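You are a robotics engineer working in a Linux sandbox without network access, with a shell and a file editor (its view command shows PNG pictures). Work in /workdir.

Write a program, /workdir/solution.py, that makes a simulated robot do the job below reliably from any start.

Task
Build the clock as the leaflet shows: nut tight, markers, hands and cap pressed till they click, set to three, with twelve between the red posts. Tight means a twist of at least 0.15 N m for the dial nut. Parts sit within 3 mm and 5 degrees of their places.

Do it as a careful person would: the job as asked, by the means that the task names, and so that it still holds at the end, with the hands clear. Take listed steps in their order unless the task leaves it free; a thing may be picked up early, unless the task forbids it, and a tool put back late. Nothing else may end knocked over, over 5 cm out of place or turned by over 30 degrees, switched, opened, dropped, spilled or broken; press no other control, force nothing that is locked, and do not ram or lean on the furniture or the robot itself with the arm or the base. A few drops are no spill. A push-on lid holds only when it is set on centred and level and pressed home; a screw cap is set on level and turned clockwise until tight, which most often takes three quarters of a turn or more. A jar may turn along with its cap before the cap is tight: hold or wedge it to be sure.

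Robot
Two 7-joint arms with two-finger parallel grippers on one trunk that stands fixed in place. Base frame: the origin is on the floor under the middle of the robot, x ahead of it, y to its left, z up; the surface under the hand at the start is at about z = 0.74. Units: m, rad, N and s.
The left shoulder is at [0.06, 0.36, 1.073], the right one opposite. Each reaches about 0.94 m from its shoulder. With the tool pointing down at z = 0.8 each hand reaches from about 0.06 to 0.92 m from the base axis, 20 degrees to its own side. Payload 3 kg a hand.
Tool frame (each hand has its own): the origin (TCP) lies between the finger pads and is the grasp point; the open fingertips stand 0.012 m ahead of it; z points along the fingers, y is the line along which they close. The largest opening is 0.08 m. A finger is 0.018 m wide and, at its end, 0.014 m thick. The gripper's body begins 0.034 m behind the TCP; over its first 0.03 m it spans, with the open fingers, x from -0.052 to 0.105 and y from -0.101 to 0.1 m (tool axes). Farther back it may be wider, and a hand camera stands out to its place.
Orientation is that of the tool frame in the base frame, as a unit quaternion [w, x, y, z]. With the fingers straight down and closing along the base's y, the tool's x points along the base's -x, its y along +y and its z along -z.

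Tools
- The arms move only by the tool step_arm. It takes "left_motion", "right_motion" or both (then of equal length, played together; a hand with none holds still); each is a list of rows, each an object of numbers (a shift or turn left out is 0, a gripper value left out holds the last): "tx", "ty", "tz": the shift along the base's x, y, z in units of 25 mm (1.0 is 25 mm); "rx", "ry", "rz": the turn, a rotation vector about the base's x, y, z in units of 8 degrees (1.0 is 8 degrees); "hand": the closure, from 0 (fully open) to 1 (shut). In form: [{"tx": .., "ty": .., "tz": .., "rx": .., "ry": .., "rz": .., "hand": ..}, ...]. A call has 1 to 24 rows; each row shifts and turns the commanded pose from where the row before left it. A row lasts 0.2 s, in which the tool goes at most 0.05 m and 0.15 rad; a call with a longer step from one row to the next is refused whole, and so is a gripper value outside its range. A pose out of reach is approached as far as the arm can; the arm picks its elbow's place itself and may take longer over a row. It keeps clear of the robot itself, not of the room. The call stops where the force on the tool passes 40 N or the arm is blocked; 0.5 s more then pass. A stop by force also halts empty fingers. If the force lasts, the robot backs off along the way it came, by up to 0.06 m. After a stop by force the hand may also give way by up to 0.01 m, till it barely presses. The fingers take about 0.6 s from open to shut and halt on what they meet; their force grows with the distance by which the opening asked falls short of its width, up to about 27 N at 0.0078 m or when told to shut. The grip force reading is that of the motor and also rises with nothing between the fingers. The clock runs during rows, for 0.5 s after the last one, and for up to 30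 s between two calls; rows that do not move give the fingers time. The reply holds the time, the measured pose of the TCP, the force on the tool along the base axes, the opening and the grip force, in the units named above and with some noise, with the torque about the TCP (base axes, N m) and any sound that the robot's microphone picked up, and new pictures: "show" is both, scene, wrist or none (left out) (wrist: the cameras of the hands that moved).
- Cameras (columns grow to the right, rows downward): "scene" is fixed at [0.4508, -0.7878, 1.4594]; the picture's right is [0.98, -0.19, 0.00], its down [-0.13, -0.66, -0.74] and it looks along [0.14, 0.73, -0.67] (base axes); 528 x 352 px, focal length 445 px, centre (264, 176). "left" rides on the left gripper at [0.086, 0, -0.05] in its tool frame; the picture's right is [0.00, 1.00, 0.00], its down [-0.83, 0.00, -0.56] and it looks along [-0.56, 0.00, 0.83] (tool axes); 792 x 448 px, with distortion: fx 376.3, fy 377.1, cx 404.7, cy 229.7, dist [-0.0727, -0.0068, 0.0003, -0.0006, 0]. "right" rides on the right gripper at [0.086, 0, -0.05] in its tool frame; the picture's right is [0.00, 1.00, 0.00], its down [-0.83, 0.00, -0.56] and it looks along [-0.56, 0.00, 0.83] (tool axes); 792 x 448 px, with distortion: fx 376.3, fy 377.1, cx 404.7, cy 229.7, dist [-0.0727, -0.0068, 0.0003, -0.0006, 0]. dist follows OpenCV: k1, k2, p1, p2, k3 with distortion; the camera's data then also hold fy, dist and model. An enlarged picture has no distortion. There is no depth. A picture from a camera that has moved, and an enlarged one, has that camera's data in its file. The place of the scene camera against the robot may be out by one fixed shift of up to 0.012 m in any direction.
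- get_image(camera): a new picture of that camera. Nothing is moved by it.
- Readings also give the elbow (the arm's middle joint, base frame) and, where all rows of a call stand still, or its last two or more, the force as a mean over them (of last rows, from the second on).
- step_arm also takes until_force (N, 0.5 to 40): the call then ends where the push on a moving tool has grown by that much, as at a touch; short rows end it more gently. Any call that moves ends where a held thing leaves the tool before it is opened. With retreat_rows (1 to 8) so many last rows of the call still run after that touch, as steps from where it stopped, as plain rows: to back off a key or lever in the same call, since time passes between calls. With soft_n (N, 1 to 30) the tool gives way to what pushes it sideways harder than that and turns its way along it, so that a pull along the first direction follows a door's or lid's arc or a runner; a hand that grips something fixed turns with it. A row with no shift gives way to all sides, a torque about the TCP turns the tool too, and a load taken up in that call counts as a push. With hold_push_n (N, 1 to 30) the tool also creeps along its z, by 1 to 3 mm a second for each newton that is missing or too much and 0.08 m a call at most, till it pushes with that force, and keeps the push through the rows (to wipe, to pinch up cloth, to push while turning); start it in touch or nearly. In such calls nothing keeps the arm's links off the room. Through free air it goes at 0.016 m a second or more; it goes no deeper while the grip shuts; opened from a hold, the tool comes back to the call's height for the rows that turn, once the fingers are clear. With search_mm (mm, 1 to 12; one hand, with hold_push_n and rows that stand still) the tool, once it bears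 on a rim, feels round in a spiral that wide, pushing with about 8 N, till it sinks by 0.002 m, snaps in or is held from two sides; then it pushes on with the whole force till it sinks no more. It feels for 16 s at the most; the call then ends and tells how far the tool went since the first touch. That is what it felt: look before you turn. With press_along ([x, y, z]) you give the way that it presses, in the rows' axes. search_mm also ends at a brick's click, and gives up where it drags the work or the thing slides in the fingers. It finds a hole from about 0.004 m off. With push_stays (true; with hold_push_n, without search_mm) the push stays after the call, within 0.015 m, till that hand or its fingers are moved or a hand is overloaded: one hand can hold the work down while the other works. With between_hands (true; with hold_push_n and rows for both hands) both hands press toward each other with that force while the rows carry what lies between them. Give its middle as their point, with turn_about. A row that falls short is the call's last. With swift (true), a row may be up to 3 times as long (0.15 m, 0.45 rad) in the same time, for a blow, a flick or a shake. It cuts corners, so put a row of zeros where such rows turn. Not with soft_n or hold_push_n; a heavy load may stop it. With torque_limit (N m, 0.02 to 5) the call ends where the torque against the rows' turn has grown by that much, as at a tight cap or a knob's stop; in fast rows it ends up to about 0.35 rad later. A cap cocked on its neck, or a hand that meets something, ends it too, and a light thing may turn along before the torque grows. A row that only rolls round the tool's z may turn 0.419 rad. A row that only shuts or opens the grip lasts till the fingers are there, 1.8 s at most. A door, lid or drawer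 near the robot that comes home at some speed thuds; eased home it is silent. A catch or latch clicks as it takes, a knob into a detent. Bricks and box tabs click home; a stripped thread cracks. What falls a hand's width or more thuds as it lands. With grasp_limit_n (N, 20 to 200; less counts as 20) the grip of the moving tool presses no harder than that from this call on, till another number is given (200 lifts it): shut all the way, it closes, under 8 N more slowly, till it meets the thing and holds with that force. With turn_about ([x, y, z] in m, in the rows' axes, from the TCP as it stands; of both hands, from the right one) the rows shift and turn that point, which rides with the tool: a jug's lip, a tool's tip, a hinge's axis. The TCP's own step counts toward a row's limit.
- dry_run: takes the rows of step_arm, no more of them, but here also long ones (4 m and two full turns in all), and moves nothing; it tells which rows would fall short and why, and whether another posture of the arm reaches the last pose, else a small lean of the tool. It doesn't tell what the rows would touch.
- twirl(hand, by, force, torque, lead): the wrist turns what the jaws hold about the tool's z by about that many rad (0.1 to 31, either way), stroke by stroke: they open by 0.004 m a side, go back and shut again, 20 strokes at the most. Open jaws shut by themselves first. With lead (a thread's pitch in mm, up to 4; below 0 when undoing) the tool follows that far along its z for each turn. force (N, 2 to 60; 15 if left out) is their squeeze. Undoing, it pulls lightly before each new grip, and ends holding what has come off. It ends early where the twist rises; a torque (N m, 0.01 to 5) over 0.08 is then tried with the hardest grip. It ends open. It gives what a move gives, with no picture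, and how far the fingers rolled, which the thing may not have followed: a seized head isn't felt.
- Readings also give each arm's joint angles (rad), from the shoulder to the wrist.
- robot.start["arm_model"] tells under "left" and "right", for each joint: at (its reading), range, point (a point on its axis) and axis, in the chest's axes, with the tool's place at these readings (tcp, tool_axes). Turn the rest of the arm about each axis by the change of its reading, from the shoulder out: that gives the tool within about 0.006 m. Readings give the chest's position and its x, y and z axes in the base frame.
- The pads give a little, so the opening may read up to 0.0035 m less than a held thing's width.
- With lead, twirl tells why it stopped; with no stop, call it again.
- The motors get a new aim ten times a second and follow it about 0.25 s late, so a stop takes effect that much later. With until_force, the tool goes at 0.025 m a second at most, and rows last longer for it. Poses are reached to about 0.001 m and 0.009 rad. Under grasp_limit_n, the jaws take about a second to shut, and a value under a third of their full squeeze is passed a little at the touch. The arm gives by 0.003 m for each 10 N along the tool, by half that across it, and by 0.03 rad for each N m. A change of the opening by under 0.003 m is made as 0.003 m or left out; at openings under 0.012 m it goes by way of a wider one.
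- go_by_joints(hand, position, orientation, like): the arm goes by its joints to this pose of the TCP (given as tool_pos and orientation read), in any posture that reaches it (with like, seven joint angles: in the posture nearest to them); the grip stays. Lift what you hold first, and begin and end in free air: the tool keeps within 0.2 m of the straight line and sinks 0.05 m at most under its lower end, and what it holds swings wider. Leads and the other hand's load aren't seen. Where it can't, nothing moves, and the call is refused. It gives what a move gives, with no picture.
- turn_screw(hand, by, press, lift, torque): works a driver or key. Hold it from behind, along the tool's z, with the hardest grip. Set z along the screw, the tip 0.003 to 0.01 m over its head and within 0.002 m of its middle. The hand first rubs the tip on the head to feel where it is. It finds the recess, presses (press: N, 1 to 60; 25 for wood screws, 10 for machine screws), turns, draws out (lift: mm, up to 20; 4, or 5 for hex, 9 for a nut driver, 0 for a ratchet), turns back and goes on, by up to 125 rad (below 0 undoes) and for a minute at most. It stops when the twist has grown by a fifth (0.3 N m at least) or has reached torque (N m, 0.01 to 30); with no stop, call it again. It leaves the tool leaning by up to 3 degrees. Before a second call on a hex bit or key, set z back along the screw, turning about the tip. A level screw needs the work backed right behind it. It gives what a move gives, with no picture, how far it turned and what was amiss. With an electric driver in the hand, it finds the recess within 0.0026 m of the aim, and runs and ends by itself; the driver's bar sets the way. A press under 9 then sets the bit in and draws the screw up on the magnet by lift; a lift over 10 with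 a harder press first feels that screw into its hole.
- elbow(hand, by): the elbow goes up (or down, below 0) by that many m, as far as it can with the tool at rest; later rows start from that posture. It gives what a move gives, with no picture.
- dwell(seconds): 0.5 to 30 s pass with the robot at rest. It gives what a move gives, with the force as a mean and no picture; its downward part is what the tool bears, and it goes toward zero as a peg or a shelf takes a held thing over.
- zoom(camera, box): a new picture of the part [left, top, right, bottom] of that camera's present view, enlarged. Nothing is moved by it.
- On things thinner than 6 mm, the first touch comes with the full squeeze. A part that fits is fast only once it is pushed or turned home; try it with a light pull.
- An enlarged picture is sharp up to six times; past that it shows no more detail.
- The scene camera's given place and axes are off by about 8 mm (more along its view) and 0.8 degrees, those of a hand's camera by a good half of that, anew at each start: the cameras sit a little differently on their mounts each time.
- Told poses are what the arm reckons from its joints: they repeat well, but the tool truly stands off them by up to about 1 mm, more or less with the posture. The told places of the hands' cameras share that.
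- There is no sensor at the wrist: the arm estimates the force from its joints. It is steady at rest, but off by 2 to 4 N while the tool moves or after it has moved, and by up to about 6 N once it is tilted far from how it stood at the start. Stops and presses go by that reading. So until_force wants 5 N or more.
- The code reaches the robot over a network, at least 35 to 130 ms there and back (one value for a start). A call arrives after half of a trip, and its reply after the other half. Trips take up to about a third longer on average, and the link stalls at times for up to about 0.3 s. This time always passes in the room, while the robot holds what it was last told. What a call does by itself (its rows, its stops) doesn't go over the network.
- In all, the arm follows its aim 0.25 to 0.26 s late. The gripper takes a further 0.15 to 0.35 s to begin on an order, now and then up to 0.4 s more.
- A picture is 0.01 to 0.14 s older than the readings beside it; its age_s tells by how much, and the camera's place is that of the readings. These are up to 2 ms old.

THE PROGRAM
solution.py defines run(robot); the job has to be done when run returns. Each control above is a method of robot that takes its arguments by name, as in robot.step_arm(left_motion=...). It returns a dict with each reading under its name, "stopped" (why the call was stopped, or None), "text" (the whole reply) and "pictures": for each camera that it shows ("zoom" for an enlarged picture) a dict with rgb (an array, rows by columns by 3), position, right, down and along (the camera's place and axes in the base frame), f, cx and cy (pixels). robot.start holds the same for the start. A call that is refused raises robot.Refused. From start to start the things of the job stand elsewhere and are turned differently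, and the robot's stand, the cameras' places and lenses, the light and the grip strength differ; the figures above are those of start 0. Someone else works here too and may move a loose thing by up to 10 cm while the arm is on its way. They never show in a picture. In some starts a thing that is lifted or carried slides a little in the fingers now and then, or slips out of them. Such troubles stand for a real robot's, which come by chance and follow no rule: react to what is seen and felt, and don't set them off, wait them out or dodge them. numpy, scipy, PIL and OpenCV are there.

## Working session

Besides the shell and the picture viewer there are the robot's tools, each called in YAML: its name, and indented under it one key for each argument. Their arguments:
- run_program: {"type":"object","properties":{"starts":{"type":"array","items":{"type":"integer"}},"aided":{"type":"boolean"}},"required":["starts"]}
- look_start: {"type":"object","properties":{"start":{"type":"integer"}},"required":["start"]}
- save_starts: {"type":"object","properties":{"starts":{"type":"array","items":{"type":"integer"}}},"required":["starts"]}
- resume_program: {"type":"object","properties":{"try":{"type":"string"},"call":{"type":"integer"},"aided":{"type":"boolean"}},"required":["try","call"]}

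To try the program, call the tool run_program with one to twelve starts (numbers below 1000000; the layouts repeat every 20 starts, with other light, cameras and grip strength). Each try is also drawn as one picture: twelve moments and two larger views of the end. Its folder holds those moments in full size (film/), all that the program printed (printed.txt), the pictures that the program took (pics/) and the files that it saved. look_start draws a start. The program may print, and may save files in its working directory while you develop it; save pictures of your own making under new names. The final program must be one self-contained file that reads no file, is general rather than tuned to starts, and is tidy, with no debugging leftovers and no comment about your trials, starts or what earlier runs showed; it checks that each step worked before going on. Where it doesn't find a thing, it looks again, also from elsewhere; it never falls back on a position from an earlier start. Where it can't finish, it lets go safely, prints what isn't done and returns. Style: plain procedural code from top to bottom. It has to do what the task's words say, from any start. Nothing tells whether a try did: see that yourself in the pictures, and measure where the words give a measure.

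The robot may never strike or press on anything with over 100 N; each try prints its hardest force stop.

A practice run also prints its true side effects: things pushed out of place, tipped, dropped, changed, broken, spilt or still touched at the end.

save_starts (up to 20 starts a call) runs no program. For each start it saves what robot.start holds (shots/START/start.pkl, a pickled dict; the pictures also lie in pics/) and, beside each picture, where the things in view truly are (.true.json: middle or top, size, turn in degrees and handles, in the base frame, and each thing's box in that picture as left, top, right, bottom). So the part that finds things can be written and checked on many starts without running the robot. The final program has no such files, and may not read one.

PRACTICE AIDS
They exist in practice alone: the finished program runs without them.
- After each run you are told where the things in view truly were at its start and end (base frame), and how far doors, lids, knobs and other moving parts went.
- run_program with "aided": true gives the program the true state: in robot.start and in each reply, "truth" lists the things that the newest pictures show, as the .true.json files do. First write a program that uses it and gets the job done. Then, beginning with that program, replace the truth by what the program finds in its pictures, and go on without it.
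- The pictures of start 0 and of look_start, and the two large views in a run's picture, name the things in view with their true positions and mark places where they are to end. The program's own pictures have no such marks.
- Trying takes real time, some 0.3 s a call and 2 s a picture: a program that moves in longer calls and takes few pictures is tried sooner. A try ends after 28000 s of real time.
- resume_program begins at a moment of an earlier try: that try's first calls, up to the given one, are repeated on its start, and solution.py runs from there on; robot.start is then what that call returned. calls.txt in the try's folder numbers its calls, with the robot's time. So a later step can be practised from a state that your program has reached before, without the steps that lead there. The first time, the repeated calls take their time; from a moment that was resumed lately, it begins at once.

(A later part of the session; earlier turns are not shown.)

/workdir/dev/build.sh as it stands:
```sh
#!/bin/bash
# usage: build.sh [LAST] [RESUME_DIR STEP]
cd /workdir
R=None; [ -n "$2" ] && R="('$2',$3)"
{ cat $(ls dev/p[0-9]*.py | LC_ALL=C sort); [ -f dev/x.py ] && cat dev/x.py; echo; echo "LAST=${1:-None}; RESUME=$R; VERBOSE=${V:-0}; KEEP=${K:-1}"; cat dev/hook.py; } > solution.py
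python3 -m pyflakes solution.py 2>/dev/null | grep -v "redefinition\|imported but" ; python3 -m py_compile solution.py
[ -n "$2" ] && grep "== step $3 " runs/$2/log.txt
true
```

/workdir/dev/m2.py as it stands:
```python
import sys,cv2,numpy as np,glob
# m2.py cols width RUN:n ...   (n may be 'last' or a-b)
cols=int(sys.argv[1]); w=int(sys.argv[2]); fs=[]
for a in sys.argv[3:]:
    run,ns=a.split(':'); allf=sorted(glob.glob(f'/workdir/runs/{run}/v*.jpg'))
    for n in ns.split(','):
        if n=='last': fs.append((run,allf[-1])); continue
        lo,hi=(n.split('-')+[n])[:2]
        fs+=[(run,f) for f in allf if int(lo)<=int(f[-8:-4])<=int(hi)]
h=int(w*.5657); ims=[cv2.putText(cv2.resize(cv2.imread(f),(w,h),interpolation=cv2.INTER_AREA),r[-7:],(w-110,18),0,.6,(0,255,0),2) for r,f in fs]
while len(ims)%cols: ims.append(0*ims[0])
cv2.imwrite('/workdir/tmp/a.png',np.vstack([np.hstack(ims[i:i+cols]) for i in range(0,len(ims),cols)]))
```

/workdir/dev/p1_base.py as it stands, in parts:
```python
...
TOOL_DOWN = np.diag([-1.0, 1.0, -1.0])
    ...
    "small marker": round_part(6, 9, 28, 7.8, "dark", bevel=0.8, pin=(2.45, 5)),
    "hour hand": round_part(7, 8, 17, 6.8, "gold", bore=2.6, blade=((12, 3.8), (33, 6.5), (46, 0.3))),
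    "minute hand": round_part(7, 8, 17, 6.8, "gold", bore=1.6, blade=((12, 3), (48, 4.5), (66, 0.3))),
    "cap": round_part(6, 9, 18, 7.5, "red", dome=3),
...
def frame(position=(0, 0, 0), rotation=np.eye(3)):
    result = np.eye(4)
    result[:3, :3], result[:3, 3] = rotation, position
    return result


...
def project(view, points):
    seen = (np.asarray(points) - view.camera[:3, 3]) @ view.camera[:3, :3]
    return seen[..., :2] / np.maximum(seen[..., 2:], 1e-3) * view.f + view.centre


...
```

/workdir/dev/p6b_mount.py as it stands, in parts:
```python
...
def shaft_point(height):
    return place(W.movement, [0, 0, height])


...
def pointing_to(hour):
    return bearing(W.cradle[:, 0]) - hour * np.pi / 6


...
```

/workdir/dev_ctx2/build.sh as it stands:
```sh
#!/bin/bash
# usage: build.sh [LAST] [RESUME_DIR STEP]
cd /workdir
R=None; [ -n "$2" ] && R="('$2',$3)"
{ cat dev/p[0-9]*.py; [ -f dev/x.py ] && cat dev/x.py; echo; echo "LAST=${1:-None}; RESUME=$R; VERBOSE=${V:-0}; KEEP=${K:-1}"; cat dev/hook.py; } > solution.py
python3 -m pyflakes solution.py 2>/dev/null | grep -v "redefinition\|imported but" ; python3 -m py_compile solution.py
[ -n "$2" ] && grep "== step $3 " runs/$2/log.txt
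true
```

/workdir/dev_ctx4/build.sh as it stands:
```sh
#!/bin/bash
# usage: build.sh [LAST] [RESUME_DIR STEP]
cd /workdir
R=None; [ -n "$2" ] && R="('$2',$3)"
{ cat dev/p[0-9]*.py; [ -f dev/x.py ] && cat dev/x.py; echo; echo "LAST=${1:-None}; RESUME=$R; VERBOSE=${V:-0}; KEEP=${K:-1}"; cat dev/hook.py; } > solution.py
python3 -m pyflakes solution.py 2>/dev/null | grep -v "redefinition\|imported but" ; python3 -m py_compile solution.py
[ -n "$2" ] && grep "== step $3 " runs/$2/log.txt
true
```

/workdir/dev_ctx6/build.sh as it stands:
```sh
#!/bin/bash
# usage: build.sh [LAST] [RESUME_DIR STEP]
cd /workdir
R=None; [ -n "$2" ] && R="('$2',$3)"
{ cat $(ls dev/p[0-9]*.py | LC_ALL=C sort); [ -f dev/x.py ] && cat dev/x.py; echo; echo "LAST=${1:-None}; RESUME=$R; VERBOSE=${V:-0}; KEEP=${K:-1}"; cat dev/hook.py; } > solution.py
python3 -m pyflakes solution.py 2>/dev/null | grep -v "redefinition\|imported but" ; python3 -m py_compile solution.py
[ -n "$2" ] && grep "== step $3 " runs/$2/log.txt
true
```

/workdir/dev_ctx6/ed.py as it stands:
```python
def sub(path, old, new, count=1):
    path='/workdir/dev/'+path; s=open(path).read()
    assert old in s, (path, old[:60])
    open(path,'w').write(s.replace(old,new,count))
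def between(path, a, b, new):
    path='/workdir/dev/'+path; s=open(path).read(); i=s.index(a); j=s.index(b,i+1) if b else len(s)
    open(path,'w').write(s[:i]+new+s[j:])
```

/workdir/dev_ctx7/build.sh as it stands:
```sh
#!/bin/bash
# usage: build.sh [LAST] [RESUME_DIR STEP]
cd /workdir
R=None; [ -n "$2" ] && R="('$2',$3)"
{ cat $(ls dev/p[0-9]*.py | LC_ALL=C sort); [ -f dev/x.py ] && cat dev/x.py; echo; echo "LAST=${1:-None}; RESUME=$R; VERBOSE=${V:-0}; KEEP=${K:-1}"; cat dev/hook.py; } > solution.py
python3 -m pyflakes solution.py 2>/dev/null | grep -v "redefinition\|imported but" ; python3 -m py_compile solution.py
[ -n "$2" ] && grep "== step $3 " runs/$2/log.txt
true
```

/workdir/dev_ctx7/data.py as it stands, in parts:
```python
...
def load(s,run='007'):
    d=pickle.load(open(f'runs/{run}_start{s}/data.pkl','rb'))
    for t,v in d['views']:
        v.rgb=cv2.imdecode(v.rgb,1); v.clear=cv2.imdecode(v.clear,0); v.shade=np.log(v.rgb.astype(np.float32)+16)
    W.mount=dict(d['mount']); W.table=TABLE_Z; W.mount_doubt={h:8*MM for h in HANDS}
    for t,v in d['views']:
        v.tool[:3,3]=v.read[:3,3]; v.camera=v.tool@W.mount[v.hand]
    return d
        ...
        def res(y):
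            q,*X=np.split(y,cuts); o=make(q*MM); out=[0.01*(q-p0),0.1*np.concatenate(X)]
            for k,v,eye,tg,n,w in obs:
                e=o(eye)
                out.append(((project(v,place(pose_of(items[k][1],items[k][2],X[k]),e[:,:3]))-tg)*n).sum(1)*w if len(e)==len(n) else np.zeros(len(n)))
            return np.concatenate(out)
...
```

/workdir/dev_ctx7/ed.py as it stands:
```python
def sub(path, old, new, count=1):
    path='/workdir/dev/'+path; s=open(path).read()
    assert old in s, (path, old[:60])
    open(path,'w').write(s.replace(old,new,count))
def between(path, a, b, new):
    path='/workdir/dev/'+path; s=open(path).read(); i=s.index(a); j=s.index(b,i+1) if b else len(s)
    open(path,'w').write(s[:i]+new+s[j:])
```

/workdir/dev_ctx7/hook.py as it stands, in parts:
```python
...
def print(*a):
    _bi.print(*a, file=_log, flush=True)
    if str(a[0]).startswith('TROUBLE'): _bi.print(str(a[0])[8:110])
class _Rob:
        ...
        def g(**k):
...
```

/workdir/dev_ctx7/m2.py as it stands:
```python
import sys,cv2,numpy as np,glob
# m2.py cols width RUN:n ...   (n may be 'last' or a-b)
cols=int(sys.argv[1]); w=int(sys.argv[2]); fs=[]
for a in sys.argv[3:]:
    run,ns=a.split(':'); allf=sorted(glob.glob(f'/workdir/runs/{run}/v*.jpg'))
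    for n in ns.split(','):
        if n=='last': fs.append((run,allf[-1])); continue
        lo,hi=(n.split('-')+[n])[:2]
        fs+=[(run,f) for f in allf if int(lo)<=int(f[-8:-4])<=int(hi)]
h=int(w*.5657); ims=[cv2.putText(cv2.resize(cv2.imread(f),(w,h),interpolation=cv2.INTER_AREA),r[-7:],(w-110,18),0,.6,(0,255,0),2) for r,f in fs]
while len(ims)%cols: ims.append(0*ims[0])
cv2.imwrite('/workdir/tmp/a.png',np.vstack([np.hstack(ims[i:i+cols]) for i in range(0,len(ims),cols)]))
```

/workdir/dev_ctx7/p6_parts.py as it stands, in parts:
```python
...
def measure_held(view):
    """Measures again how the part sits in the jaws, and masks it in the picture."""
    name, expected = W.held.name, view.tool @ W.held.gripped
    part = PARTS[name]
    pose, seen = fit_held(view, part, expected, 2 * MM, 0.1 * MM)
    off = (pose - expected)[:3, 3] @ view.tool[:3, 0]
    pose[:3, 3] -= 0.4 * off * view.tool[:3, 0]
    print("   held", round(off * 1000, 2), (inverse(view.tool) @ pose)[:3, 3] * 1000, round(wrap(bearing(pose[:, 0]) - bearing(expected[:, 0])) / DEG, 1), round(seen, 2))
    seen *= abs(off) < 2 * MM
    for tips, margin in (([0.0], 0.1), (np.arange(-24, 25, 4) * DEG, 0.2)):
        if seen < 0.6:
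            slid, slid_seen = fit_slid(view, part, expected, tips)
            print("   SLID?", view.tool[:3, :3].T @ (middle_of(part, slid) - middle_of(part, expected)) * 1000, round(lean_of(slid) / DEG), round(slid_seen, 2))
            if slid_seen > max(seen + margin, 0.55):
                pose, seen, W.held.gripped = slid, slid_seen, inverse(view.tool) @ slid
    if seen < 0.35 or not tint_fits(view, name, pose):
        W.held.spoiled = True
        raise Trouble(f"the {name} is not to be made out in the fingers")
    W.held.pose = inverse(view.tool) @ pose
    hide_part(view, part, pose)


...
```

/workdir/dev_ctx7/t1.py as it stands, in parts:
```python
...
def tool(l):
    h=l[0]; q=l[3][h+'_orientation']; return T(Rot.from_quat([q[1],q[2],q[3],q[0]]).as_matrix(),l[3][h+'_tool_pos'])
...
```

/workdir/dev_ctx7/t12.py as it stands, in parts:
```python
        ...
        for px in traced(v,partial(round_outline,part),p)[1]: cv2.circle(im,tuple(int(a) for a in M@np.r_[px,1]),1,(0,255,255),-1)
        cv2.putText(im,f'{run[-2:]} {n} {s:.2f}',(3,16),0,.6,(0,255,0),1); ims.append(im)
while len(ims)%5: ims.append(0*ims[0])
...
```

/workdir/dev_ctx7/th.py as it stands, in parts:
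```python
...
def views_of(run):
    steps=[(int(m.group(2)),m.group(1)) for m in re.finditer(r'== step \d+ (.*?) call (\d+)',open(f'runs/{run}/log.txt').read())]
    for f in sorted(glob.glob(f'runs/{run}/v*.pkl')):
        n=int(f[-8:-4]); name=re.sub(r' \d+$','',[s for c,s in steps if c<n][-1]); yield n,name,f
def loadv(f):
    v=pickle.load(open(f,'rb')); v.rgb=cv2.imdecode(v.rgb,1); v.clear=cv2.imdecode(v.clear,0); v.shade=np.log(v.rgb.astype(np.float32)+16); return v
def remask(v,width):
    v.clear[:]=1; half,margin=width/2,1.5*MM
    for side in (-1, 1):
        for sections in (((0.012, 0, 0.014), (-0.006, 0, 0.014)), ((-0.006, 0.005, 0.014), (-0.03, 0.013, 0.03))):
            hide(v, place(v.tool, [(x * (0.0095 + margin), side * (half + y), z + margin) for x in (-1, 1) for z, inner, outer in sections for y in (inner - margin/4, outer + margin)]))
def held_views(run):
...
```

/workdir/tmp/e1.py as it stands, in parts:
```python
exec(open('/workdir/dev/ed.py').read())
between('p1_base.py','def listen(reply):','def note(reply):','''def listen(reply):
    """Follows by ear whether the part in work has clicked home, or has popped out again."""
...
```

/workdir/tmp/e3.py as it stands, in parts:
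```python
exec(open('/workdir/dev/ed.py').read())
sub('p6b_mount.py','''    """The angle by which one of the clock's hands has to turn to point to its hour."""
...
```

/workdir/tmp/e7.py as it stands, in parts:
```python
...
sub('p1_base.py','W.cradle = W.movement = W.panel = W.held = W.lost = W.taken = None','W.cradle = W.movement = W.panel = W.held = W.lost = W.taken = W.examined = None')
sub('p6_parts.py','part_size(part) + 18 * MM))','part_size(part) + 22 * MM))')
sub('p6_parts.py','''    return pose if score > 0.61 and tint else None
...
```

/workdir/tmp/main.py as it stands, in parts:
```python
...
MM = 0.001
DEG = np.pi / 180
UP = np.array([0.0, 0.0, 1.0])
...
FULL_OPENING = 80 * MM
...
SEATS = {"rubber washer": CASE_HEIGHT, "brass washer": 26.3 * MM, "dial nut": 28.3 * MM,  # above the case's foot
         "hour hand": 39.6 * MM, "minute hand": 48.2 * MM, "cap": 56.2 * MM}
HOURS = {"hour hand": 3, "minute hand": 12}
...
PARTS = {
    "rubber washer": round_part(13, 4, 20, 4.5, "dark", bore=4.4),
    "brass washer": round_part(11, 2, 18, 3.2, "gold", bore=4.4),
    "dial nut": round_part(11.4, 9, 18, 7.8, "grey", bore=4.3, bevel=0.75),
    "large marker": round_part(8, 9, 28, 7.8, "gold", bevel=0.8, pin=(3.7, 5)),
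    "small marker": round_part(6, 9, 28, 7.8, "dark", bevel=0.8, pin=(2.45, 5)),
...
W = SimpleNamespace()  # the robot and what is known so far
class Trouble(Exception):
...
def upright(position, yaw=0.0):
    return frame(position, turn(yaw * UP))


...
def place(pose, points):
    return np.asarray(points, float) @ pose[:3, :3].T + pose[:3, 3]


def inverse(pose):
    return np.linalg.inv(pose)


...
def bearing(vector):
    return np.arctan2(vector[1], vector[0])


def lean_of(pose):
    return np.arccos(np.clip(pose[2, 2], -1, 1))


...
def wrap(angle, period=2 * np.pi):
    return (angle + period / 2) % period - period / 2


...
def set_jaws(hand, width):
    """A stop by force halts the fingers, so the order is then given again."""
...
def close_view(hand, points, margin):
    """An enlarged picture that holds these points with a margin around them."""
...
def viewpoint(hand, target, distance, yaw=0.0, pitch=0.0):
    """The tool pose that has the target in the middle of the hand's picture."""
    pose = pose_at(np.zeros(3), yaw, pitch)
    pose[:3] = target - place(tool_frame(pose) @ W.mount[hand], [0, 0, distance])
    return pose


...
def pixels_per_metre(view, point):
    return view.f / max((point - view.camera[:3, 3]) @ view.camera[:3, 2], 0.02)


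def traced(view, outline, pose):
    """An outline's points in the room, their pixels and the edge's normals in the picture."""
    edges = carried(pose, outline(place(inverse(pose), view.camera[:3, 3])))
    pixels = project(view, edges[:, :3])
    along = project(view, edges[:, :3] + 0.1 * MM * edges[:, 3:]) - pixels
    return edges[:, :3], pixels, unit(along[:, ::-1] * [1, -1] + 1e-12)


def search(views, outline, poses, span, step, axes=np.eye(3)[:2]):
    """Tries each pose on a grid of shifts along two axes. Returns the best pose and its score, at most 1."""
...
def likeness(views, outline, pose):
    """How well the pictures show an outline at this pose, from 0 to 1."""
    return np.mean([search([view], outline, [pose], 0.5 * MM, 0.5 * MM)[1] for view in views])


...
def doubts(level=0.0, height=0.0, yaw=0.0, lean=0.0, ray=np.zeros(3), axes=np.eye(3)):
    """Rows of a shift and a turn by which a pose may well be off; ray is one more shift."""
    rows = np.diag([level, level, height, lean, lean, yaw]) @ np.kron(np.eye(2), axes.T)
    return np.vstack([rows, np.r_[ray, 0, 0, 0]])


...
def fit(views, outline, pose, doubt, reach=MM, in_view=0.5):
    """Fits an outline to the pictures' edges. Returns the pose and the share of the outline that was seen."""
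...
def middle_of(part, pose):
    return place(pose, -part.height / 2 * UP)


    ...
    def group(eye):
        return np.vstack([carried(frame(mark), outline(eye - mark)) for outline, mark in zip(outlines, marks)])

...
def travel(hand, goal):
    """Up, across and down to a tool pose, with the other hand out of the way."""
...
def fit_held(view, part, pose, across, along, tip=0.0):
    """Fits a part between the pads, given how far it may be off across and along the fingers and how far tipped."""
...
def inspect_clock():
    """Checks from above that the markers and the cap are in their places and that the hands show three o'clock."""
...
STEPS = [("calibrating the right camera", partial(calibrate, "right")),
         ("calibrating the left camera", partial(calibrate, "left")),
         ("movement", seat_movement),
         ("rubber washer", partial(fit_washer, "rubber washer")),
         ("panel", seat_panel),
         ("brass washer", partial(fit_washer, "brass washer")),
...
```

resume_program:
  try: "042_start67"
  call: 783
  aided: true

```text
start 67: the program ran to its end; ended at 1559 s after 182 calls; force stops 0; side effects: none; picture: runs/045_start67/film.png
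truly, at the start (base frame, m): clock cradle middle [0.57, -0.125, 0.772], turned -85.0 degrees; clock movement middle [0.432, -0.5, 0.77], turned -105.0 degrees; rubber washer middle [0.608, 0.214, 0.758], turned -90.0 degrees; poured panel middle [0.632, -0.362, 0.792], turned -91.0 degrees; brass washer middle [0.608, 0.16, 0.757], turned -90.0 degrees; dial nut middle [0.616, 0.118, 0.753], turned 17.0 degrees; large marker middle [0.453, 0.213, 0.761], turned -90.0 degrees; small marker middle [0.497, 0.213, 0.761], turned -90.0 degrees; small marker middle [0.497, 0.167, 0.761], turned -90.0 degrees; large marker middle [0.453, 0.167, 0.761], turned -90.0 degrees; small marker middle [0.497, 0.121, 0.761], turned -90.0 degrees; small marker middle [0.497, 0.075, 0.761], turned -90.0 degrees; large marker middle [0.453, 0.121, 0.761], turned -90.0 degrees; small marker middle [0.541, 0.213, 0.761], turned -90.0 degrees; small marker middle [0.541, 0.167, 0.761], turned -90.0 degrees; large marker middle [0.453, 0.075, 0.761], turned -90.0 degrees
truly, at the end (base frame, m): clock cradle middle [0.573, -0.129, 0.772], turned -86.0 degrees; clock movement middle [0.583, -0.129, 0.804], turned -86.0 degrees; poured panel middle [0.574, -0.129, 0.797], turned -86.0 degrees; brass washer middle [0.573, -0.129, 0.801], turned -87.0 degrees; dial nut middle [0.573, -0.13, 0.807], turned -12.0 degrees; large marker middle [0.646, -0.124, 0.802], turned -90.0 degrees; small marker middle [0.639, -0.161, 0.802], turned -89.0 degrees; small marker middle [0.508, -0.097, 0.802], turned -89.0 degrees; large marker middle [0.579, -0.202, 0.802], turned -90.0 degrees; small marker middle [0.533, -0.069, 0.802], turned -90.0 degrees; small marker middle [0.605, -0.063,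 0.802], turned -59.0 degrees; large marker middle [0.501, -0.134, 0.802], turned -90.0 degrees; small marker middle [0.615, -0.189, 0.802], turned -90.0 degrees; small marker middle [0.542, -0.195, 0.802], turned -90.0 degrees; large marker middle [0.568, -0.056, 0.802], turned -90.0 degrees; small marker middle [0.513, -0.17, 0.802], turned -90.0 degrees
```

```bash
cd /workdir && grep -v "^  #" runs/045_start67/log.txt | grep -v "final\|dial \|held\|part \|grip" | cut -c1-200
```

```text
== step 19 hour hand call 783 real 0 elbow y 0.00
   shaft [-0.41 -0.9  -0.13] 0.66 0.49
   down [-0.17  0.29  5.3 ]
   down [ 1.33 -0.71 -3.  ]
   down [ 1.33 -0.71 -3.  ]
   TRUE clock cradle [0.573, -0.129, 0.772] [0.206, 0.206, 0.063] -86.0 0 [0.74, 0.803]
   blade -2.2 droop -0.3 1.0 0.96
   turned 2.2 2.2 [0. 0. 0.] None
   TRUE clock cradle [0.573, -0.129, 0.772] [0.206, 0.206, 0.063] -86.0 0 [0.74, 0.803]
   blade 0.2 droop -0.2 1.0 0.95
   top press [ 0.24  0.08 -0.47] True
== step 20 minute hand call 863 real 98 elbow y 0.38
   shaft [ 0.14 -0.54 -0.25] 0.89 0.66
   down [ 0.09 -0.04 -0.19]
   TRUE clock cradle [0.573, -0.129, 0.772] [0.206, 0.206, 0.063] -86.0 0 [0.74, 0.803]
   blade 0.0 droop 7.7 1.0 0.95
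   top press [ 0.55 -1.01 -0.07] True
== step 21 cap call 916 real 153 elbow y 0.38
   SLID? [-0.09  0.3  -0.15] 0 0.57
   SLID? [-0.14 -0.07 -0.02] 14 0.75
   SLID? [ 0.03 -0.26  0.04] 0 0.68
   SLID? [-0.13 -0.39  0.53] 1 0.56
   shaft [-0.49 -0.69 -0.59] 0.77 0.75
   down [-0.23 -0.37  0.7 ]
   pushed False
   sits [ 0.09 -0.44  0.05] 0.69 0.79
   top press [ 0.76 -0.81  1.73] True
== step 22 last look at the clock call 954 real 192 elbow y 0.23
   TRUE clock cradle [0.573, -0.129, 0.772] [0.206, 0.206, 0.063] -86.0 0 [0.74, 0.803]
   blade 0.3 droop 1.5 1.0 0.96
The hour hand is 0.3 degrees off 3.
   blade -0.2 droop 4.3 1.0 0.92
The minute hand is 0.2 degrees off 12.
== step 23 end call 965
```

```bash
cd /workdir && cat > dev/x.py <<'EOF'

def _side():
    hand = 'left'
    set_jaws(hand, FULL_OPENING)
    for yaw in (0, -85, 45):
        travel(hand, viewpoint(hand, shaft_point(50 * MM), 0.2, yaw * DEG, -22 * DEG))
        v = close_view(hand, shaft_point(50 * MM), 70 * MM)
        fit([v], dial_outline, W.panel, doubts(2 * MM, MM, DEG))
    inspect_clock()
STEPS[22] = ('last side', _side)
EOF
K=1 dev/build.sh 23 042_start67 19
```

```text
== step 19 hour hand call 783 real 880 elbow y 0.30
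```

resume_program:
  try: "042_start67"
  call: 783

```text
start 67: the program ran to its end; ended at 1521 s after 164 calls; force stops 0; side effects: none; picture: runs/046_start67/film.png
truly, at the start (base frame, m): clock cradle middle [0.57, -0.125, 0.772], turned -85.0 degrees; clock movement middle [0.432, -0.5, 0.77], turned -105.0 degrees; rubber washer middle [0.608, 0.214, 0.758], turned -90.0 degrees; poured panel middle [0.632, -0.362, 0.792], turned -91.0 degrees; brass washer middle [0.608, 0.16, 0.757], turned -90.0 degrees; dial nut middle [0.616, 0.118, 0.753], turned 17.0 degrees; large marker middle [0.453, 0.213, 0.761], turned -90.0 degrees; small marker middle [0.497, 0.213, 0.761], turned -90.0 degrees; small marker middle [0.497, 0.167, 0.761], turned -90.0 degrees; large marker middle [0.453, 0.167, 0.761], turned -90.0 degrees; small marker middle [0.497, 0.121, 0.761], turned -90.0 degrees; small marker middle [0.497, 0.075, 0.761], turned -90.0 degrees; large marker middle [0.453, 0.121, 0.761], turned -90.0 degrees; small marker middle [0.541, 0.213, 0.761], turned -90.0 degrees; small marker middle [0.541, 0.167, 0.761], turned -90.0 degrees; large marker middle [0.453, 0.075, 0.761], turned -90.0 degrees
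truly, at the end (base frame, m): clock cradle middle [0.57, -0.126, 0.772], turned -86.0 degrees; clock movement middle [0.58, -0.125, 0.804], turned -86.0 degrees; poured panel middle [0.57, -0.125, 0.797], turned -86.0 degrees; brass washer middle [0.57, -0.125, 0.801], turned -87.0 degrees; dial nut middle [0.57, -0.126, 0.807], turned -12.0 degrees; large marker middle [0.643, -0.12, 0.802], turned -90.0 degrees; small marker middle [0.636, -0.157, 0.802], turned -89.0 degrees; small marker middle [0.504, -0.093, 0.802], turned -89.0 degrees; large marker middle [0.575, -0.198, 0.802], turned -90.0 degrees; small marker middle [0.529, -0.065, 0.802], turned -90.0 degrees; small marker middle [0.602, -0.059, 0.802], turned -59.0 degrees; large marker middle [0.497, -0.13, 0.802], turned -90.0 degrees; small marker middle [0.611, -0.185, 0.802], turned -90.0 degrees; small marker middle [0.538, -0.191, 0.802], turned -90.0 degrees; large marker middle [0.565, -0.052, 0.802], turned -90.0 degrees; small marker middle [0.51, -0.166, 0.802], turned -90.0 degrees
```

```bash
cd /workdir && grep -v "^  #" runs/046_start67/log.txt | grep -v "final\|dial \|held\|part \|grip\|SLID" | cut -c1-200; n=$(ls runs/046_start67/v*.jpg | tail -4 | sed 's/.*v0*//; s/.jpg//' | tr '\n' ','); python3 dev/m2.py 2 792 046_start67:${n%,}
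```

```text
== step 19 hour hand call 783 real 0 elbow y 0.00
   shaft [-0.1  -0.74 -0.45] 0.73 0.54
   down [ 0.59  0.12 -0.35]
   blade -2.4 droop -0.3 1.0 0.96
   blade 0.4 droop -0.2 1.0 0.95
   top press [ 0.19  0.29 -0.47] True
== step 20 minute hand call 852 real 67 elbow y 0.38
   shaft [-0.37 -0.71 -0.68] 0.91 0.76
   down [ 0.34 -0.04  0.35]
   blade -0.2 droop 7.8 1.0 0.95
   top press [ 0.43 -0.57 -0.17] True
== step 21 cap call 898 real 119 elbow y 0.38
   shaft [-0.42 -0.67 -0.5 ] 0.72 0.73
   down [-0.06 -0.27 -0.27]
   pushed True
== step 22 last side call 926 real 150 elbow y 0.26
   blade 0.1 droop -0.1 1.0 0.97
The hour hand is 0.1 degrees off 3.
   blade 0.5 droop 3.4 1.0 0.92
The minute hand is 0.5 degrees off 12.
== step 23 end call 947
```

View /workdir/tmp/a.png

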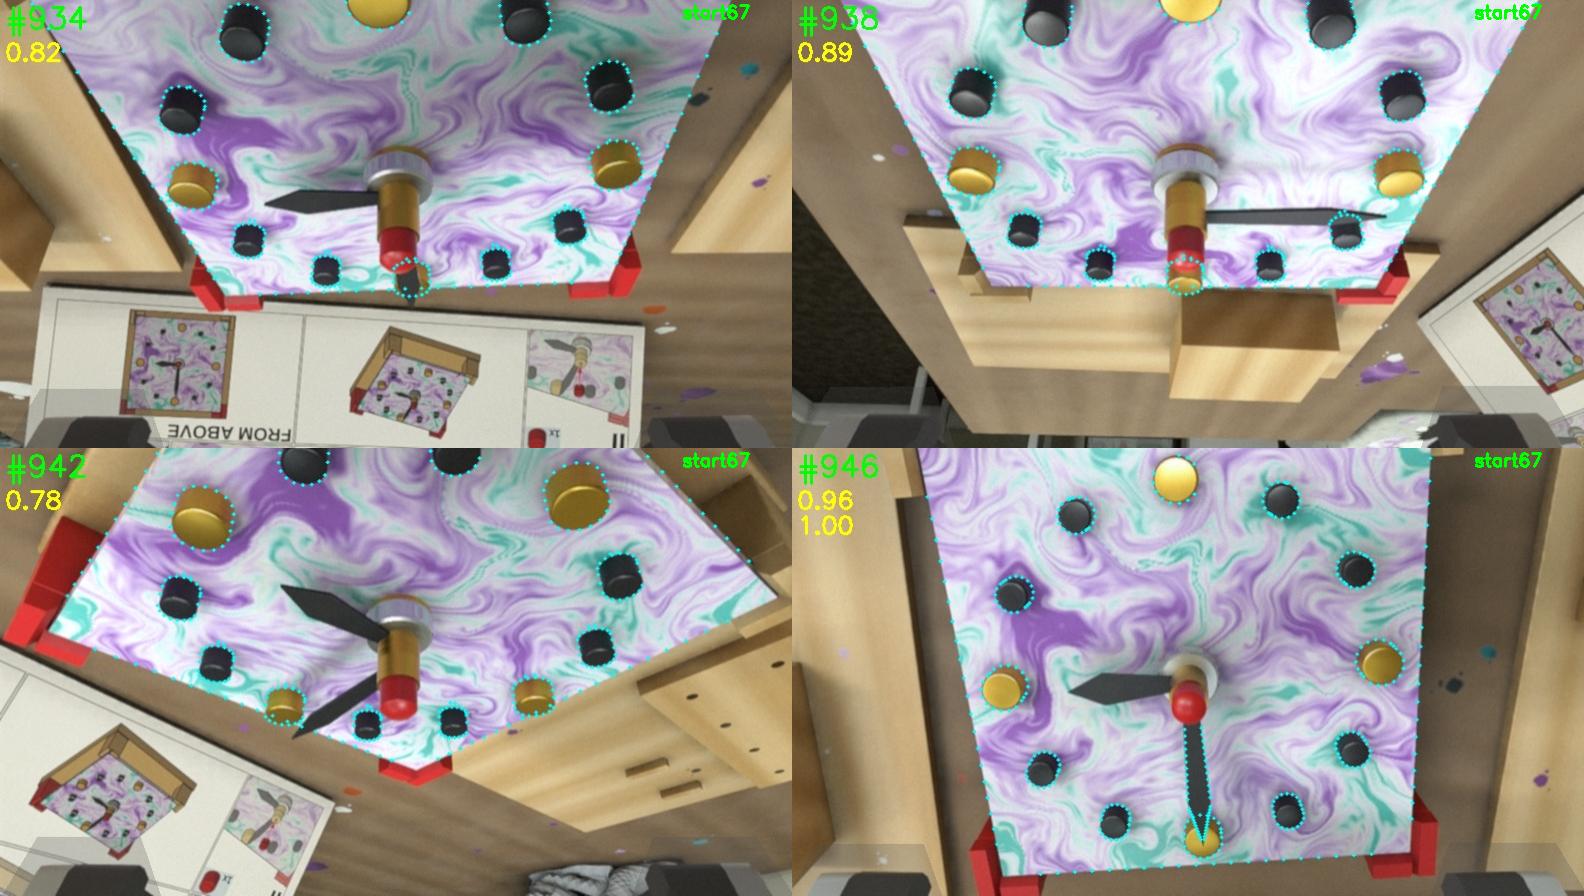

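```bash
cd /workdir && cat > dev/t31.py <<'EOF'
exec(open('dev/th.py').read())
run='046_start67'
vars(W).update(pickle.load(open(f'runs/{run}/ck22.pkl','rb'))[1])
vs=[loadv(f'runs/{run}/v{n:04d}.pkl') for n in (946,934,938,942)]
P=[p for m,(p,_) in vs[0].marks.items() if m[0]=='dial_outline'][0]
for v in vs[1:]:
    Q=[p for m,(p,_) in v.marks.items() if m[0]=='dial_outline'][0]
    v.camera=P@inverse(Q)@v.camera
yaw=pointing_to(12)+wrap(bearing(P[:,0])-pointing_to(12),np.pi/2)
for kind,hour in HOURS.items():
    part0=PARTS[kind]; foot=P[:3,3]+(SEATS[kind]-25.5*MM)*UP; res=[]
    for d1 in (0,-.5,-1,-1.5,-2,-3):
      for d2 in (0,-.5,-1,-1.5,-2):
        b=part0.blade.copy(); b[1,0]+=d1*MM; b[2,0]+=d2*MM
        part=SimpleNamespace(**{**vars(part0),'blade':b})
        ol=partial(blade_outline,part)
        pose,seen=fit(vs,ol,upright(foot+part.height*UP,yaw-hour*np.pi/6),doubts(.1*MM,1*MM,yaw=3*DEG,lean=3*DEG),1.5*MM)
        sc=search(vs,ol,[pose],0,.1*MM)[1]
        root=place(pose,[0,0,-part.height])
        res.append((sc,f"{kind[:4]} {d1} {d2} yaw {wrap(bearing(pose[:,0])-yaw+hour*np.pi/6)/DEG:5.1f} droop {-np.arcsin(pose[2,0])/DEG:4.1f} roll {np.arcsin(pose[2,1])/DEG:4.1f} root {np.round((root-foot)*1000,1)} ({sc:.3f} {seen:.2f})"))
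    for r in sorted(res)[::-1][:4]: print(r[1])
    print([r[1] for r in res][0])
EOF
python3 dev/t31.py
```

```text
hour 0 0 yaw  -0.7 droop -0.1 roll  4.0 root [ 0.5  0.  -1.8] (0.742 0.78)
hour -1 0 yaw  -0.3 droop -0.6 roll -0.8 root [-0.1 -0.1 -1.2] (0.633 0.68)
hour -0.5 -0.5 yaw  -0.3 droop -0.7 roll -0.7 root [-0.1 -0.1 -1.2] (0.632 0.69)
hour -0.5 0 yaw  -0.1 droop -0.4 roll -0.9 root [-0.1 -0.1 -1.1] (0.631 0.67)
hour 0 0 yaw  -0.7 droop -0.1 roll  4.0 root [ 0.5  0.  -1.8] (0.742 0.78)
minu -3 -1.5 yaw   0.3 droop  0.2 roll -1.1 root [ 0.  -0.2 -0.6] (0.812 0.83)
minu -3 -2 yaw   0.4 droop  0.1 roll -1.4 root [ 0.  -0.2 -0.6] (0.811 0.82)
minu -2 -2 yaw   0.2 droop  0.3 roll -0.7 root [-0.  -0.2 -0.6] (0.811 0.83)
minu -1.5 -2 yaw   0.1 droop  0.3 roll -0.5 root [-0.  -0.1 -0.5] (0.809 0.83)
minu 0 0 yaw   0.7 droop  0.8 roll -2.6 root [-0.1 -0.4 -0.3] (0.756 0.79)
```

```bash
cd /workdir && cat > dev/t32.py <<'EOF'
exec(open('dev/th.py').read())
for kind in HOURS:
    part0=PARTS[kind]; data=[]
    for run in ['040_start55','040_start56','040_start57','040_start58','040_start61','040_start64','040_start70','042_start67']:
        for n,name,f in views_of(run):
            if name!=kind: continue
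            v=pickle.load(open(f,'rb'))
            for k,(p,seen) in v.marks.items():
                if k[0]=='round_outline' and p[2,3]<0.762 and seen>.6 and .85<v.tool[2,3]<.9 and lean_of(p)<.01: data.append((loadv(f),p)); break
    res=[]
    for d1 in (0,-1,-2,-3,-4):
      for d2 in (1,0,-1,-2,-3):
        b=part0.blade.copy(); b[1,0]+=d1*MM; b[2,0]+=d2*MM
        part=SimpleNamespace(**{**vars(part0),'blade':b}); ol=partial(round_outline,part)
        res.append((np.mean([search([v],partial(blade_outline,part),[fit([v],ol,p,doubts(.5*MM,MM,yaw=2*DEG),.7*MM)[0]],0,.1*MM)[1] for v,p in data]),d1,d2))
    print(kind,len(data),[(round(a,3),b,c) for a,b,c in sorted(res)[::-1][:6]],[round(r[0],3) for r in res if r[1:]==(0,0)])
EOF
python3 dev/t32.py
```

```text
hour hand 9 [(np.float64(0.946), -1, -1), (np.float64(0.942), -1, 0), (np.float64(0.918), 0, -1), (np.float64(0.901), -2, 0), (np.float64(0.847), -2, -1), (np.float64(0.839), -2, 1)] [np.float64(0.783)]
minute hand 8 [(np.float64(0.95), -2, -1), (np.float64(0.946), -1, -2), (np.float64(0.943), -3, -1), (np.float64(0.941), -2, -2), (np.float64(0.94), -3, 0), (np.float64(0.938), -2, 0)] [np.float64(0.775)]
```

```bash
cd /workdir && rm dev/x.py && python3 - <<'EOF'
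exec(open('/workdir/dev/ed.py').read())
sub('p1_base.py','blade=((12, 3.8), (33, 6.5), (46, 0.3))','blade=((12, 3.8), (32.2, 6.5), (45.3, 0.3))')
sub('p1_base.py','blade=((12, 3), (48, 4.5), (66, 0.3))','blade=((12, 3), (46, 4.5), (64.8, 0.3))')
EOF
cat > dev/t33.py <<'EOF'
exec(open('dev/th.py').read())
ims=[]
part=PARTS['cap']; ol=partial(round_outline,part)
for run in ['042_start67','040_start73','040_start58','040_start64']:
    got=[x for x in held_views(run) if x[1]=='cap']
    seenn=set()
    for n,name,v,q in got:
        if n in seenn: continue
        seenn.add(n)
        e=v.tool@frame([0,0,q[2,3]],TOOL_DOWN.T)
        p,s=fit_held(v,part,e,2*MM,.1*MM)
        c=project(v,middle_of(part,p)).astype(int); r=int(pixels_per_metre(v,p[:3,3])*.011)
        im=v.rgb[...,::-1].copy(); im[v.clear==0]=im[v.clear==0]*.8+15
        k=360/(2*r); M=np.array([[k,0,180-k*c[0]],[0,k,180-k*c[1]]]); im=cv2.warpAffine(im,M,(360,360),flags=cv2.INTER_CUBIC)
        for x in traced(v,ol,p)[1]: cv2.circle(im,tuple((M@np.r_[x,1]).astype(int)),2,(255,255,0),-1)
        cv2.putText(im,f'{run[-2:]} {n} {s:.2f}',(5,25),0,.8,(0,255,0),2); ims.append(im)
while len(ims)%4: ims.append(0*ims[0])
cv2.imwrite('tmp/a.png',np.vstack([np.hstack(ims[i:i+4]) for i in range(0,len(ims),4)]))
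EOF
python3 dev/t33.py
```

```text
(no output)
```

View /workdir/tmp/a.png

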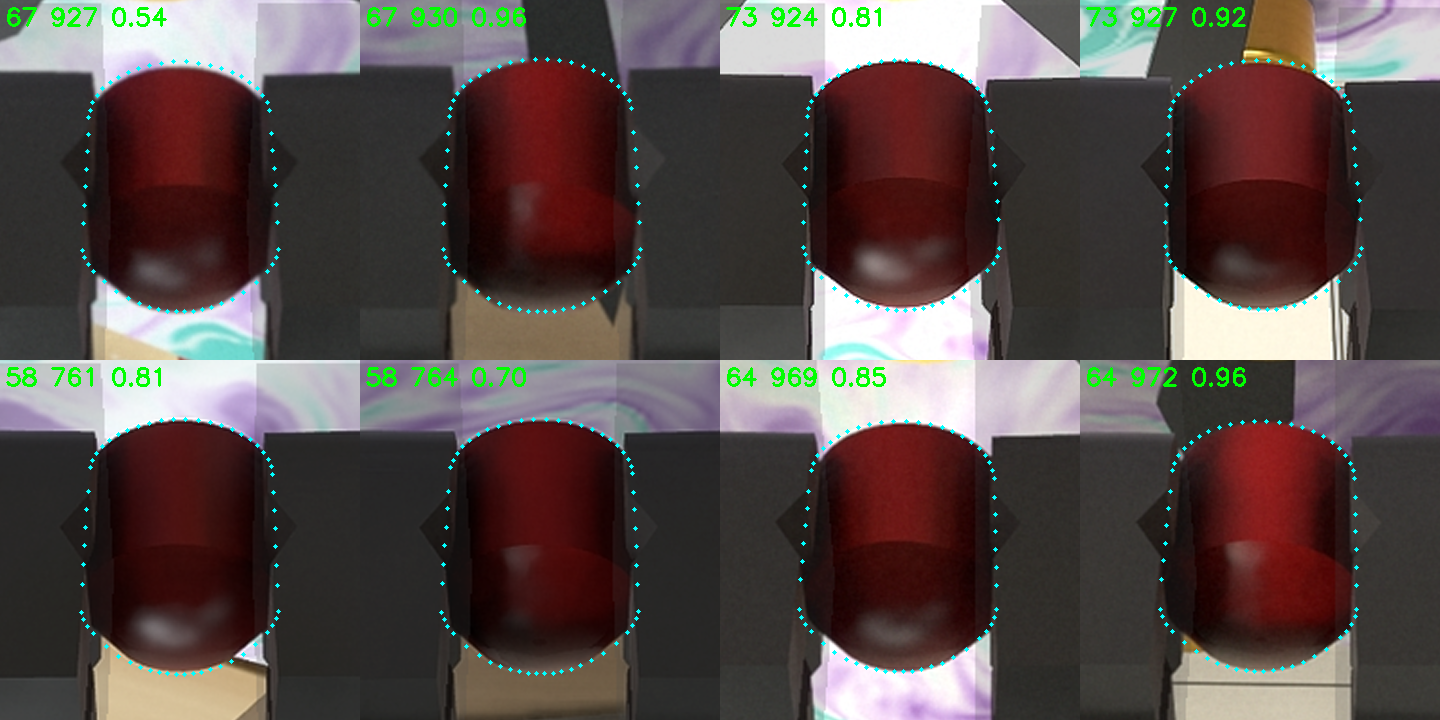

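```bash
cd /workdir && cat > dev/t34.py <<'EOF'
exec(open('dev/th.py').read())
import io,contextlib
for f in sorted(glob.glob('runs/0[2-4]*/log.txt')):
    run=f.split('/')[1]; L=open(f).read().split('\n'); last=0; name=None
    for i,l in enumerate(L):
        m=re.match(r'== step \d+ (.*?)( \d)? call',l)
        if m: name=m.group(1)
        m=re.match(r'  #(\d+)',l)
        if m: last=int(m.group(1))
        if l.startswith('   held') and i+2<len(L) and 'SLID' in L[i+1] and name in PARTS:
            fs=[g for g in sorted(glob.glob(f'runs/{run}/v*.pkl')) if last<int(g[-8:-4])<=last+3]
            lk=''
            if fs:
                v=loadv(fs[-1]); part=PARTS[name]; remask(v,2*part.radius-1.5*MM)
                z=float(re.findall(r'-?\d+\.?\d*',l.split('[')[1].split(']')[0])[2])*MM
                if not len(part.blade):
                    p,s=fit_held(v,part,v.tool@frame([0,0,z],TOOL_DOWN.T),2*MM,.1*MM); lk=f'{s:.2f} LIKE {likeness([v],partial(round_outline,part),p):.2f}'
            print(run[:3],run[9:],name[:6],last,l.split()[1],l.split()[-1],'|',*[re.sub(r'.*?(\S+) *\]',r'dz \1',x) +';' for x in L[i+1:i+3] if 'SLID' in x],lk)
EOF
python3 dev/t34.py | cut -c1-130 | tail -50
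```

```text
026 31 minute 715 -0.24 0.54 | dz -0.25 0 0.55; dz -0.17 1 0.56; 
026 31 minute 718 -0.11 0.57 | dz -0.14 0 0.59; dz -0.05 2 0.59; 
026 33 rubber 112 -0.67 0.58 | dz -0.34 0 0.55; dz -0.4 0 0.57; 0.59 LIKE 0.72
026 33 large  388 0.94 0.56 | dz 0.68 0 0.96; 0.59 LIKE 0.84
029 37 rubber 159 -0.89 0.54 | dz -0.59 0 0.48; dz -0.6 0 0.48; 0.50 LIKE 0.61
029 37 rubber 162 -0.85 0.52 | dz -0.57 0 0.64; 0.51 LIKE 0.53
029 47 rubber 129 -0.89 0.6 | dz -0.61 0 0.62; dz -0.64 1 0.62; 0.60 LIKE 0.65
029 47 rubber 146 0.62 0.27 | dz 0.36 0 0.31; dz -1.81 23 0.96; 0.33 LIKE 0.49
032 50 brass  245 -0.42 0.49 | dz -0.8 0 0.7; 0.47 LIKE 0.89
032 50 brass  249 0.23 0.59 | dz -0.04 0 0.61; dz 0.07 1 0.69; 0.59 LIKE 0.79
032 50 small  504 -0.82 0.53 | dz -0.83 0 0.81; 0.69 LIKE 0.65
034 50 large  708 -0.8 0.33 | dz -1.03 0 0.8; 0.33 LIKE 0.85
034 50 large  801 -1.09 0.43 | dz -1.17 0 0.87; 0.43 LIKE 0.85
034 50 large  875 -1.08 0.58 | dz -0.99 0 0.9; 0.57 LIKE 0.85
034 50 small  1241 -1.17 0.58 | dz -0.97 0 0.84; 0.65 LIKE 0.63
037 59 hour h 696 -0.0 0.36 | dz -0.07 0 0.42; dz 0.1 0 0.38; 
037 59 hour h 700 -0.06 0.34 | dz -0.08 0 0.32; dz -0.4 5 0.39; 
037 59 hour h 731 -0.65 0.42 | dz -0.46 0 0.39; dz -0.29 0 0.42; 
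037 59 hour h 735 -0.05 0.28 | dz -0.29 0 0.19; dz -0.96 0 0.28; 
040 55 large  352 0.79 0.56 | dz 0.49 0 0.73; 0.56 LIKE 0.74
040 56 brass  297 -0.2 0.56 | dz -0.29 0 0.63; dz -0.29 1 0.76; 0.59 LIKE 0.82
040 57 rubber 161 -0.77 0.58 | dz -0.62 0 0.61; dz -0.6 0 0.55; 0.54 LIKE 0.70
040 57 large  456 0.21 0.45 | dz 0.19 0 0.55; dz 0.02 2 0.84; 0.47 LIKE 0.79
040 57 small  483 0.18 0.58 | dz 0.12 0 0.58; dz 0.21 3 0.94; 0.58 LIKE 0.68
040 57 small  518 0.63 0.59 | dz 0.39 0 0.71; 0.58 LIKE 0.68
040 57 small  573 -0.25 0.59 | dz -0.15 0 0.59; dz -0.21 3 1.0; 0.58 LIKE 0.63
040 57 cap 771 -0.47 0.57 | dz -0.12 0 0.46; dz -0.03 13 0.81; 0.65 LIKE 0.77
040 58 large  420 0.11 0.55 | dz 0.04 0 0.71; 0.59 LIKE 0.87
040 58 cap 762 -0.54 0.59 | dz 0.12 0 0.52; dz 0.14 19 0.58; 0.63 LIKE 0.73
040 61 large  385 -0.02 0.57 | dz 0.04 0 0.74; 0.57 LIKE 0.80
040 61 large  421 0.25 0.57 | dz 0.24 0 0.57; dz 0.1 3 0.9; 0.57 LIKE 0.84
040 61 large  447 0.16 0.52 | dz 0.76 0 0.55; dz 0.61 3 0.94; 0.50 LIKE 0.82
040 61 small  476 0.27 0.59 | dz 0.17 0 0.55; dz 0.25 3 0.94; 0.59 LIKE 0.74
040 61 small  531 0.19 0.59 | dz 0.14 0 0.59; dz 0.2 3 0.9; 0.59 LIKE 0.72
040 61 small  557 -0.05 0.59 | dz -0.02 0 0.59; dz -0.01 0 0.59; 0.59 LIKE 0.72
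040 61 small  584 -0.36 0.59 | dz -0.24 0 0.62; dz -0.25 0 0.59; 0.59 LIKE 0.76
040 64 rubber 185 -0.54 0.49 | dz -0.25 0 0.48; dz -0.35 0 0.52; 0.50 LIKE 0.59
040 64 rubber 188 -0.5 0.51 | dz -0.38 0 0.57; dz -0.38 1 0.55; 0.49 LIKE 0.47
040 64 small  649 2.38 0.59 | dz 2.28 0 0.9; 0.59 LIKE 0.73
040 64 small  805 -0.56 0.1 | dz 2.35 0 0.71; 0.07 LIKE 0.39
040 65 large  429 0.24 0.59 | dz 0.13 0 0.56; dz 0.02 2 1.0; 0.61 LIKE 0.82
040 67 hour h 744 -0.67 0.55 | dz -0.66 0 0.7; 
040 70 brass  245 -0.6 0.56 | dz -0.56 0 0.61; dz -0.57 0 0.67; 0.56 LIKE 0.83
040 73 large  432 0.24 0.57 | dz 0.23 0 0.71; 0.54 LIKE 0.84
040 73 large  467 0.35 0.56 | dz 0.2 0 0.59; dz 0.12 3 0.9; 0.57 LIKE 0.79
040 73 large  502 0.23 0.57 | dz 0.23 0 0.71; 0.57 LIKE 0.80
040 73 cap 921 -0.25 0.5 | dz 0.24 0 0.54; dz 0.26 13 0.81; 0.48 LIKE 0.77
042 67 cap 928 -0.33 0.52 | dz -0.22 0 0.48; dz 1.17 22 0.79; 0.52 LIKE 0.65
045 67 cap 932 -0.66 0.5 | dz -0.15 0 0.57; dz -0.02 14 0.75; 0.48 LIKE 0.77
045 67 cap 936 0.01 0.59 | dz 0.04 0 0.68; dz 0.53 1 0.56; 0.89 LIKE 0.59
```

```bash
cd /workdir && python3 - <<'EOF'
exec(open('/workdir/dev/ed.py').read())
sub('p6_parts.py','        if seen < 0.6:\n            slid','        if seen < (0.4 if part.dome else 0.6):\n            slid')
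EOF
cat > dev/r.sh <<'EOF'
#!/bin/bash
# r.sh NNN : one line per run of a batch
for d in /workdir/runs/$1_*; do f=$d/log.txt
echo "$(basename $d): last $(grep '^== step' $f | tail -1 | cut -d' ' -f3) snaps $(grep -o snap $f | wc -l) pops $(grep -c 'pop' $f) 40N $(grep -c 'at 40 N' $f) top $(grep -c 'top press' $f) blades $(grep '   blade' $f | awk '{printf "%s ", $2}') minfinal $(grep '   final' $f | awk '{print $3}' | sort -n | head -1) twist $(grep '   twist' $f | awk '{printf "%s/%s ", $2,$3}')"
done
EOF
chmod +x dev/r.sh; K=1 dev/build.sh
```

```text
(no output)
```

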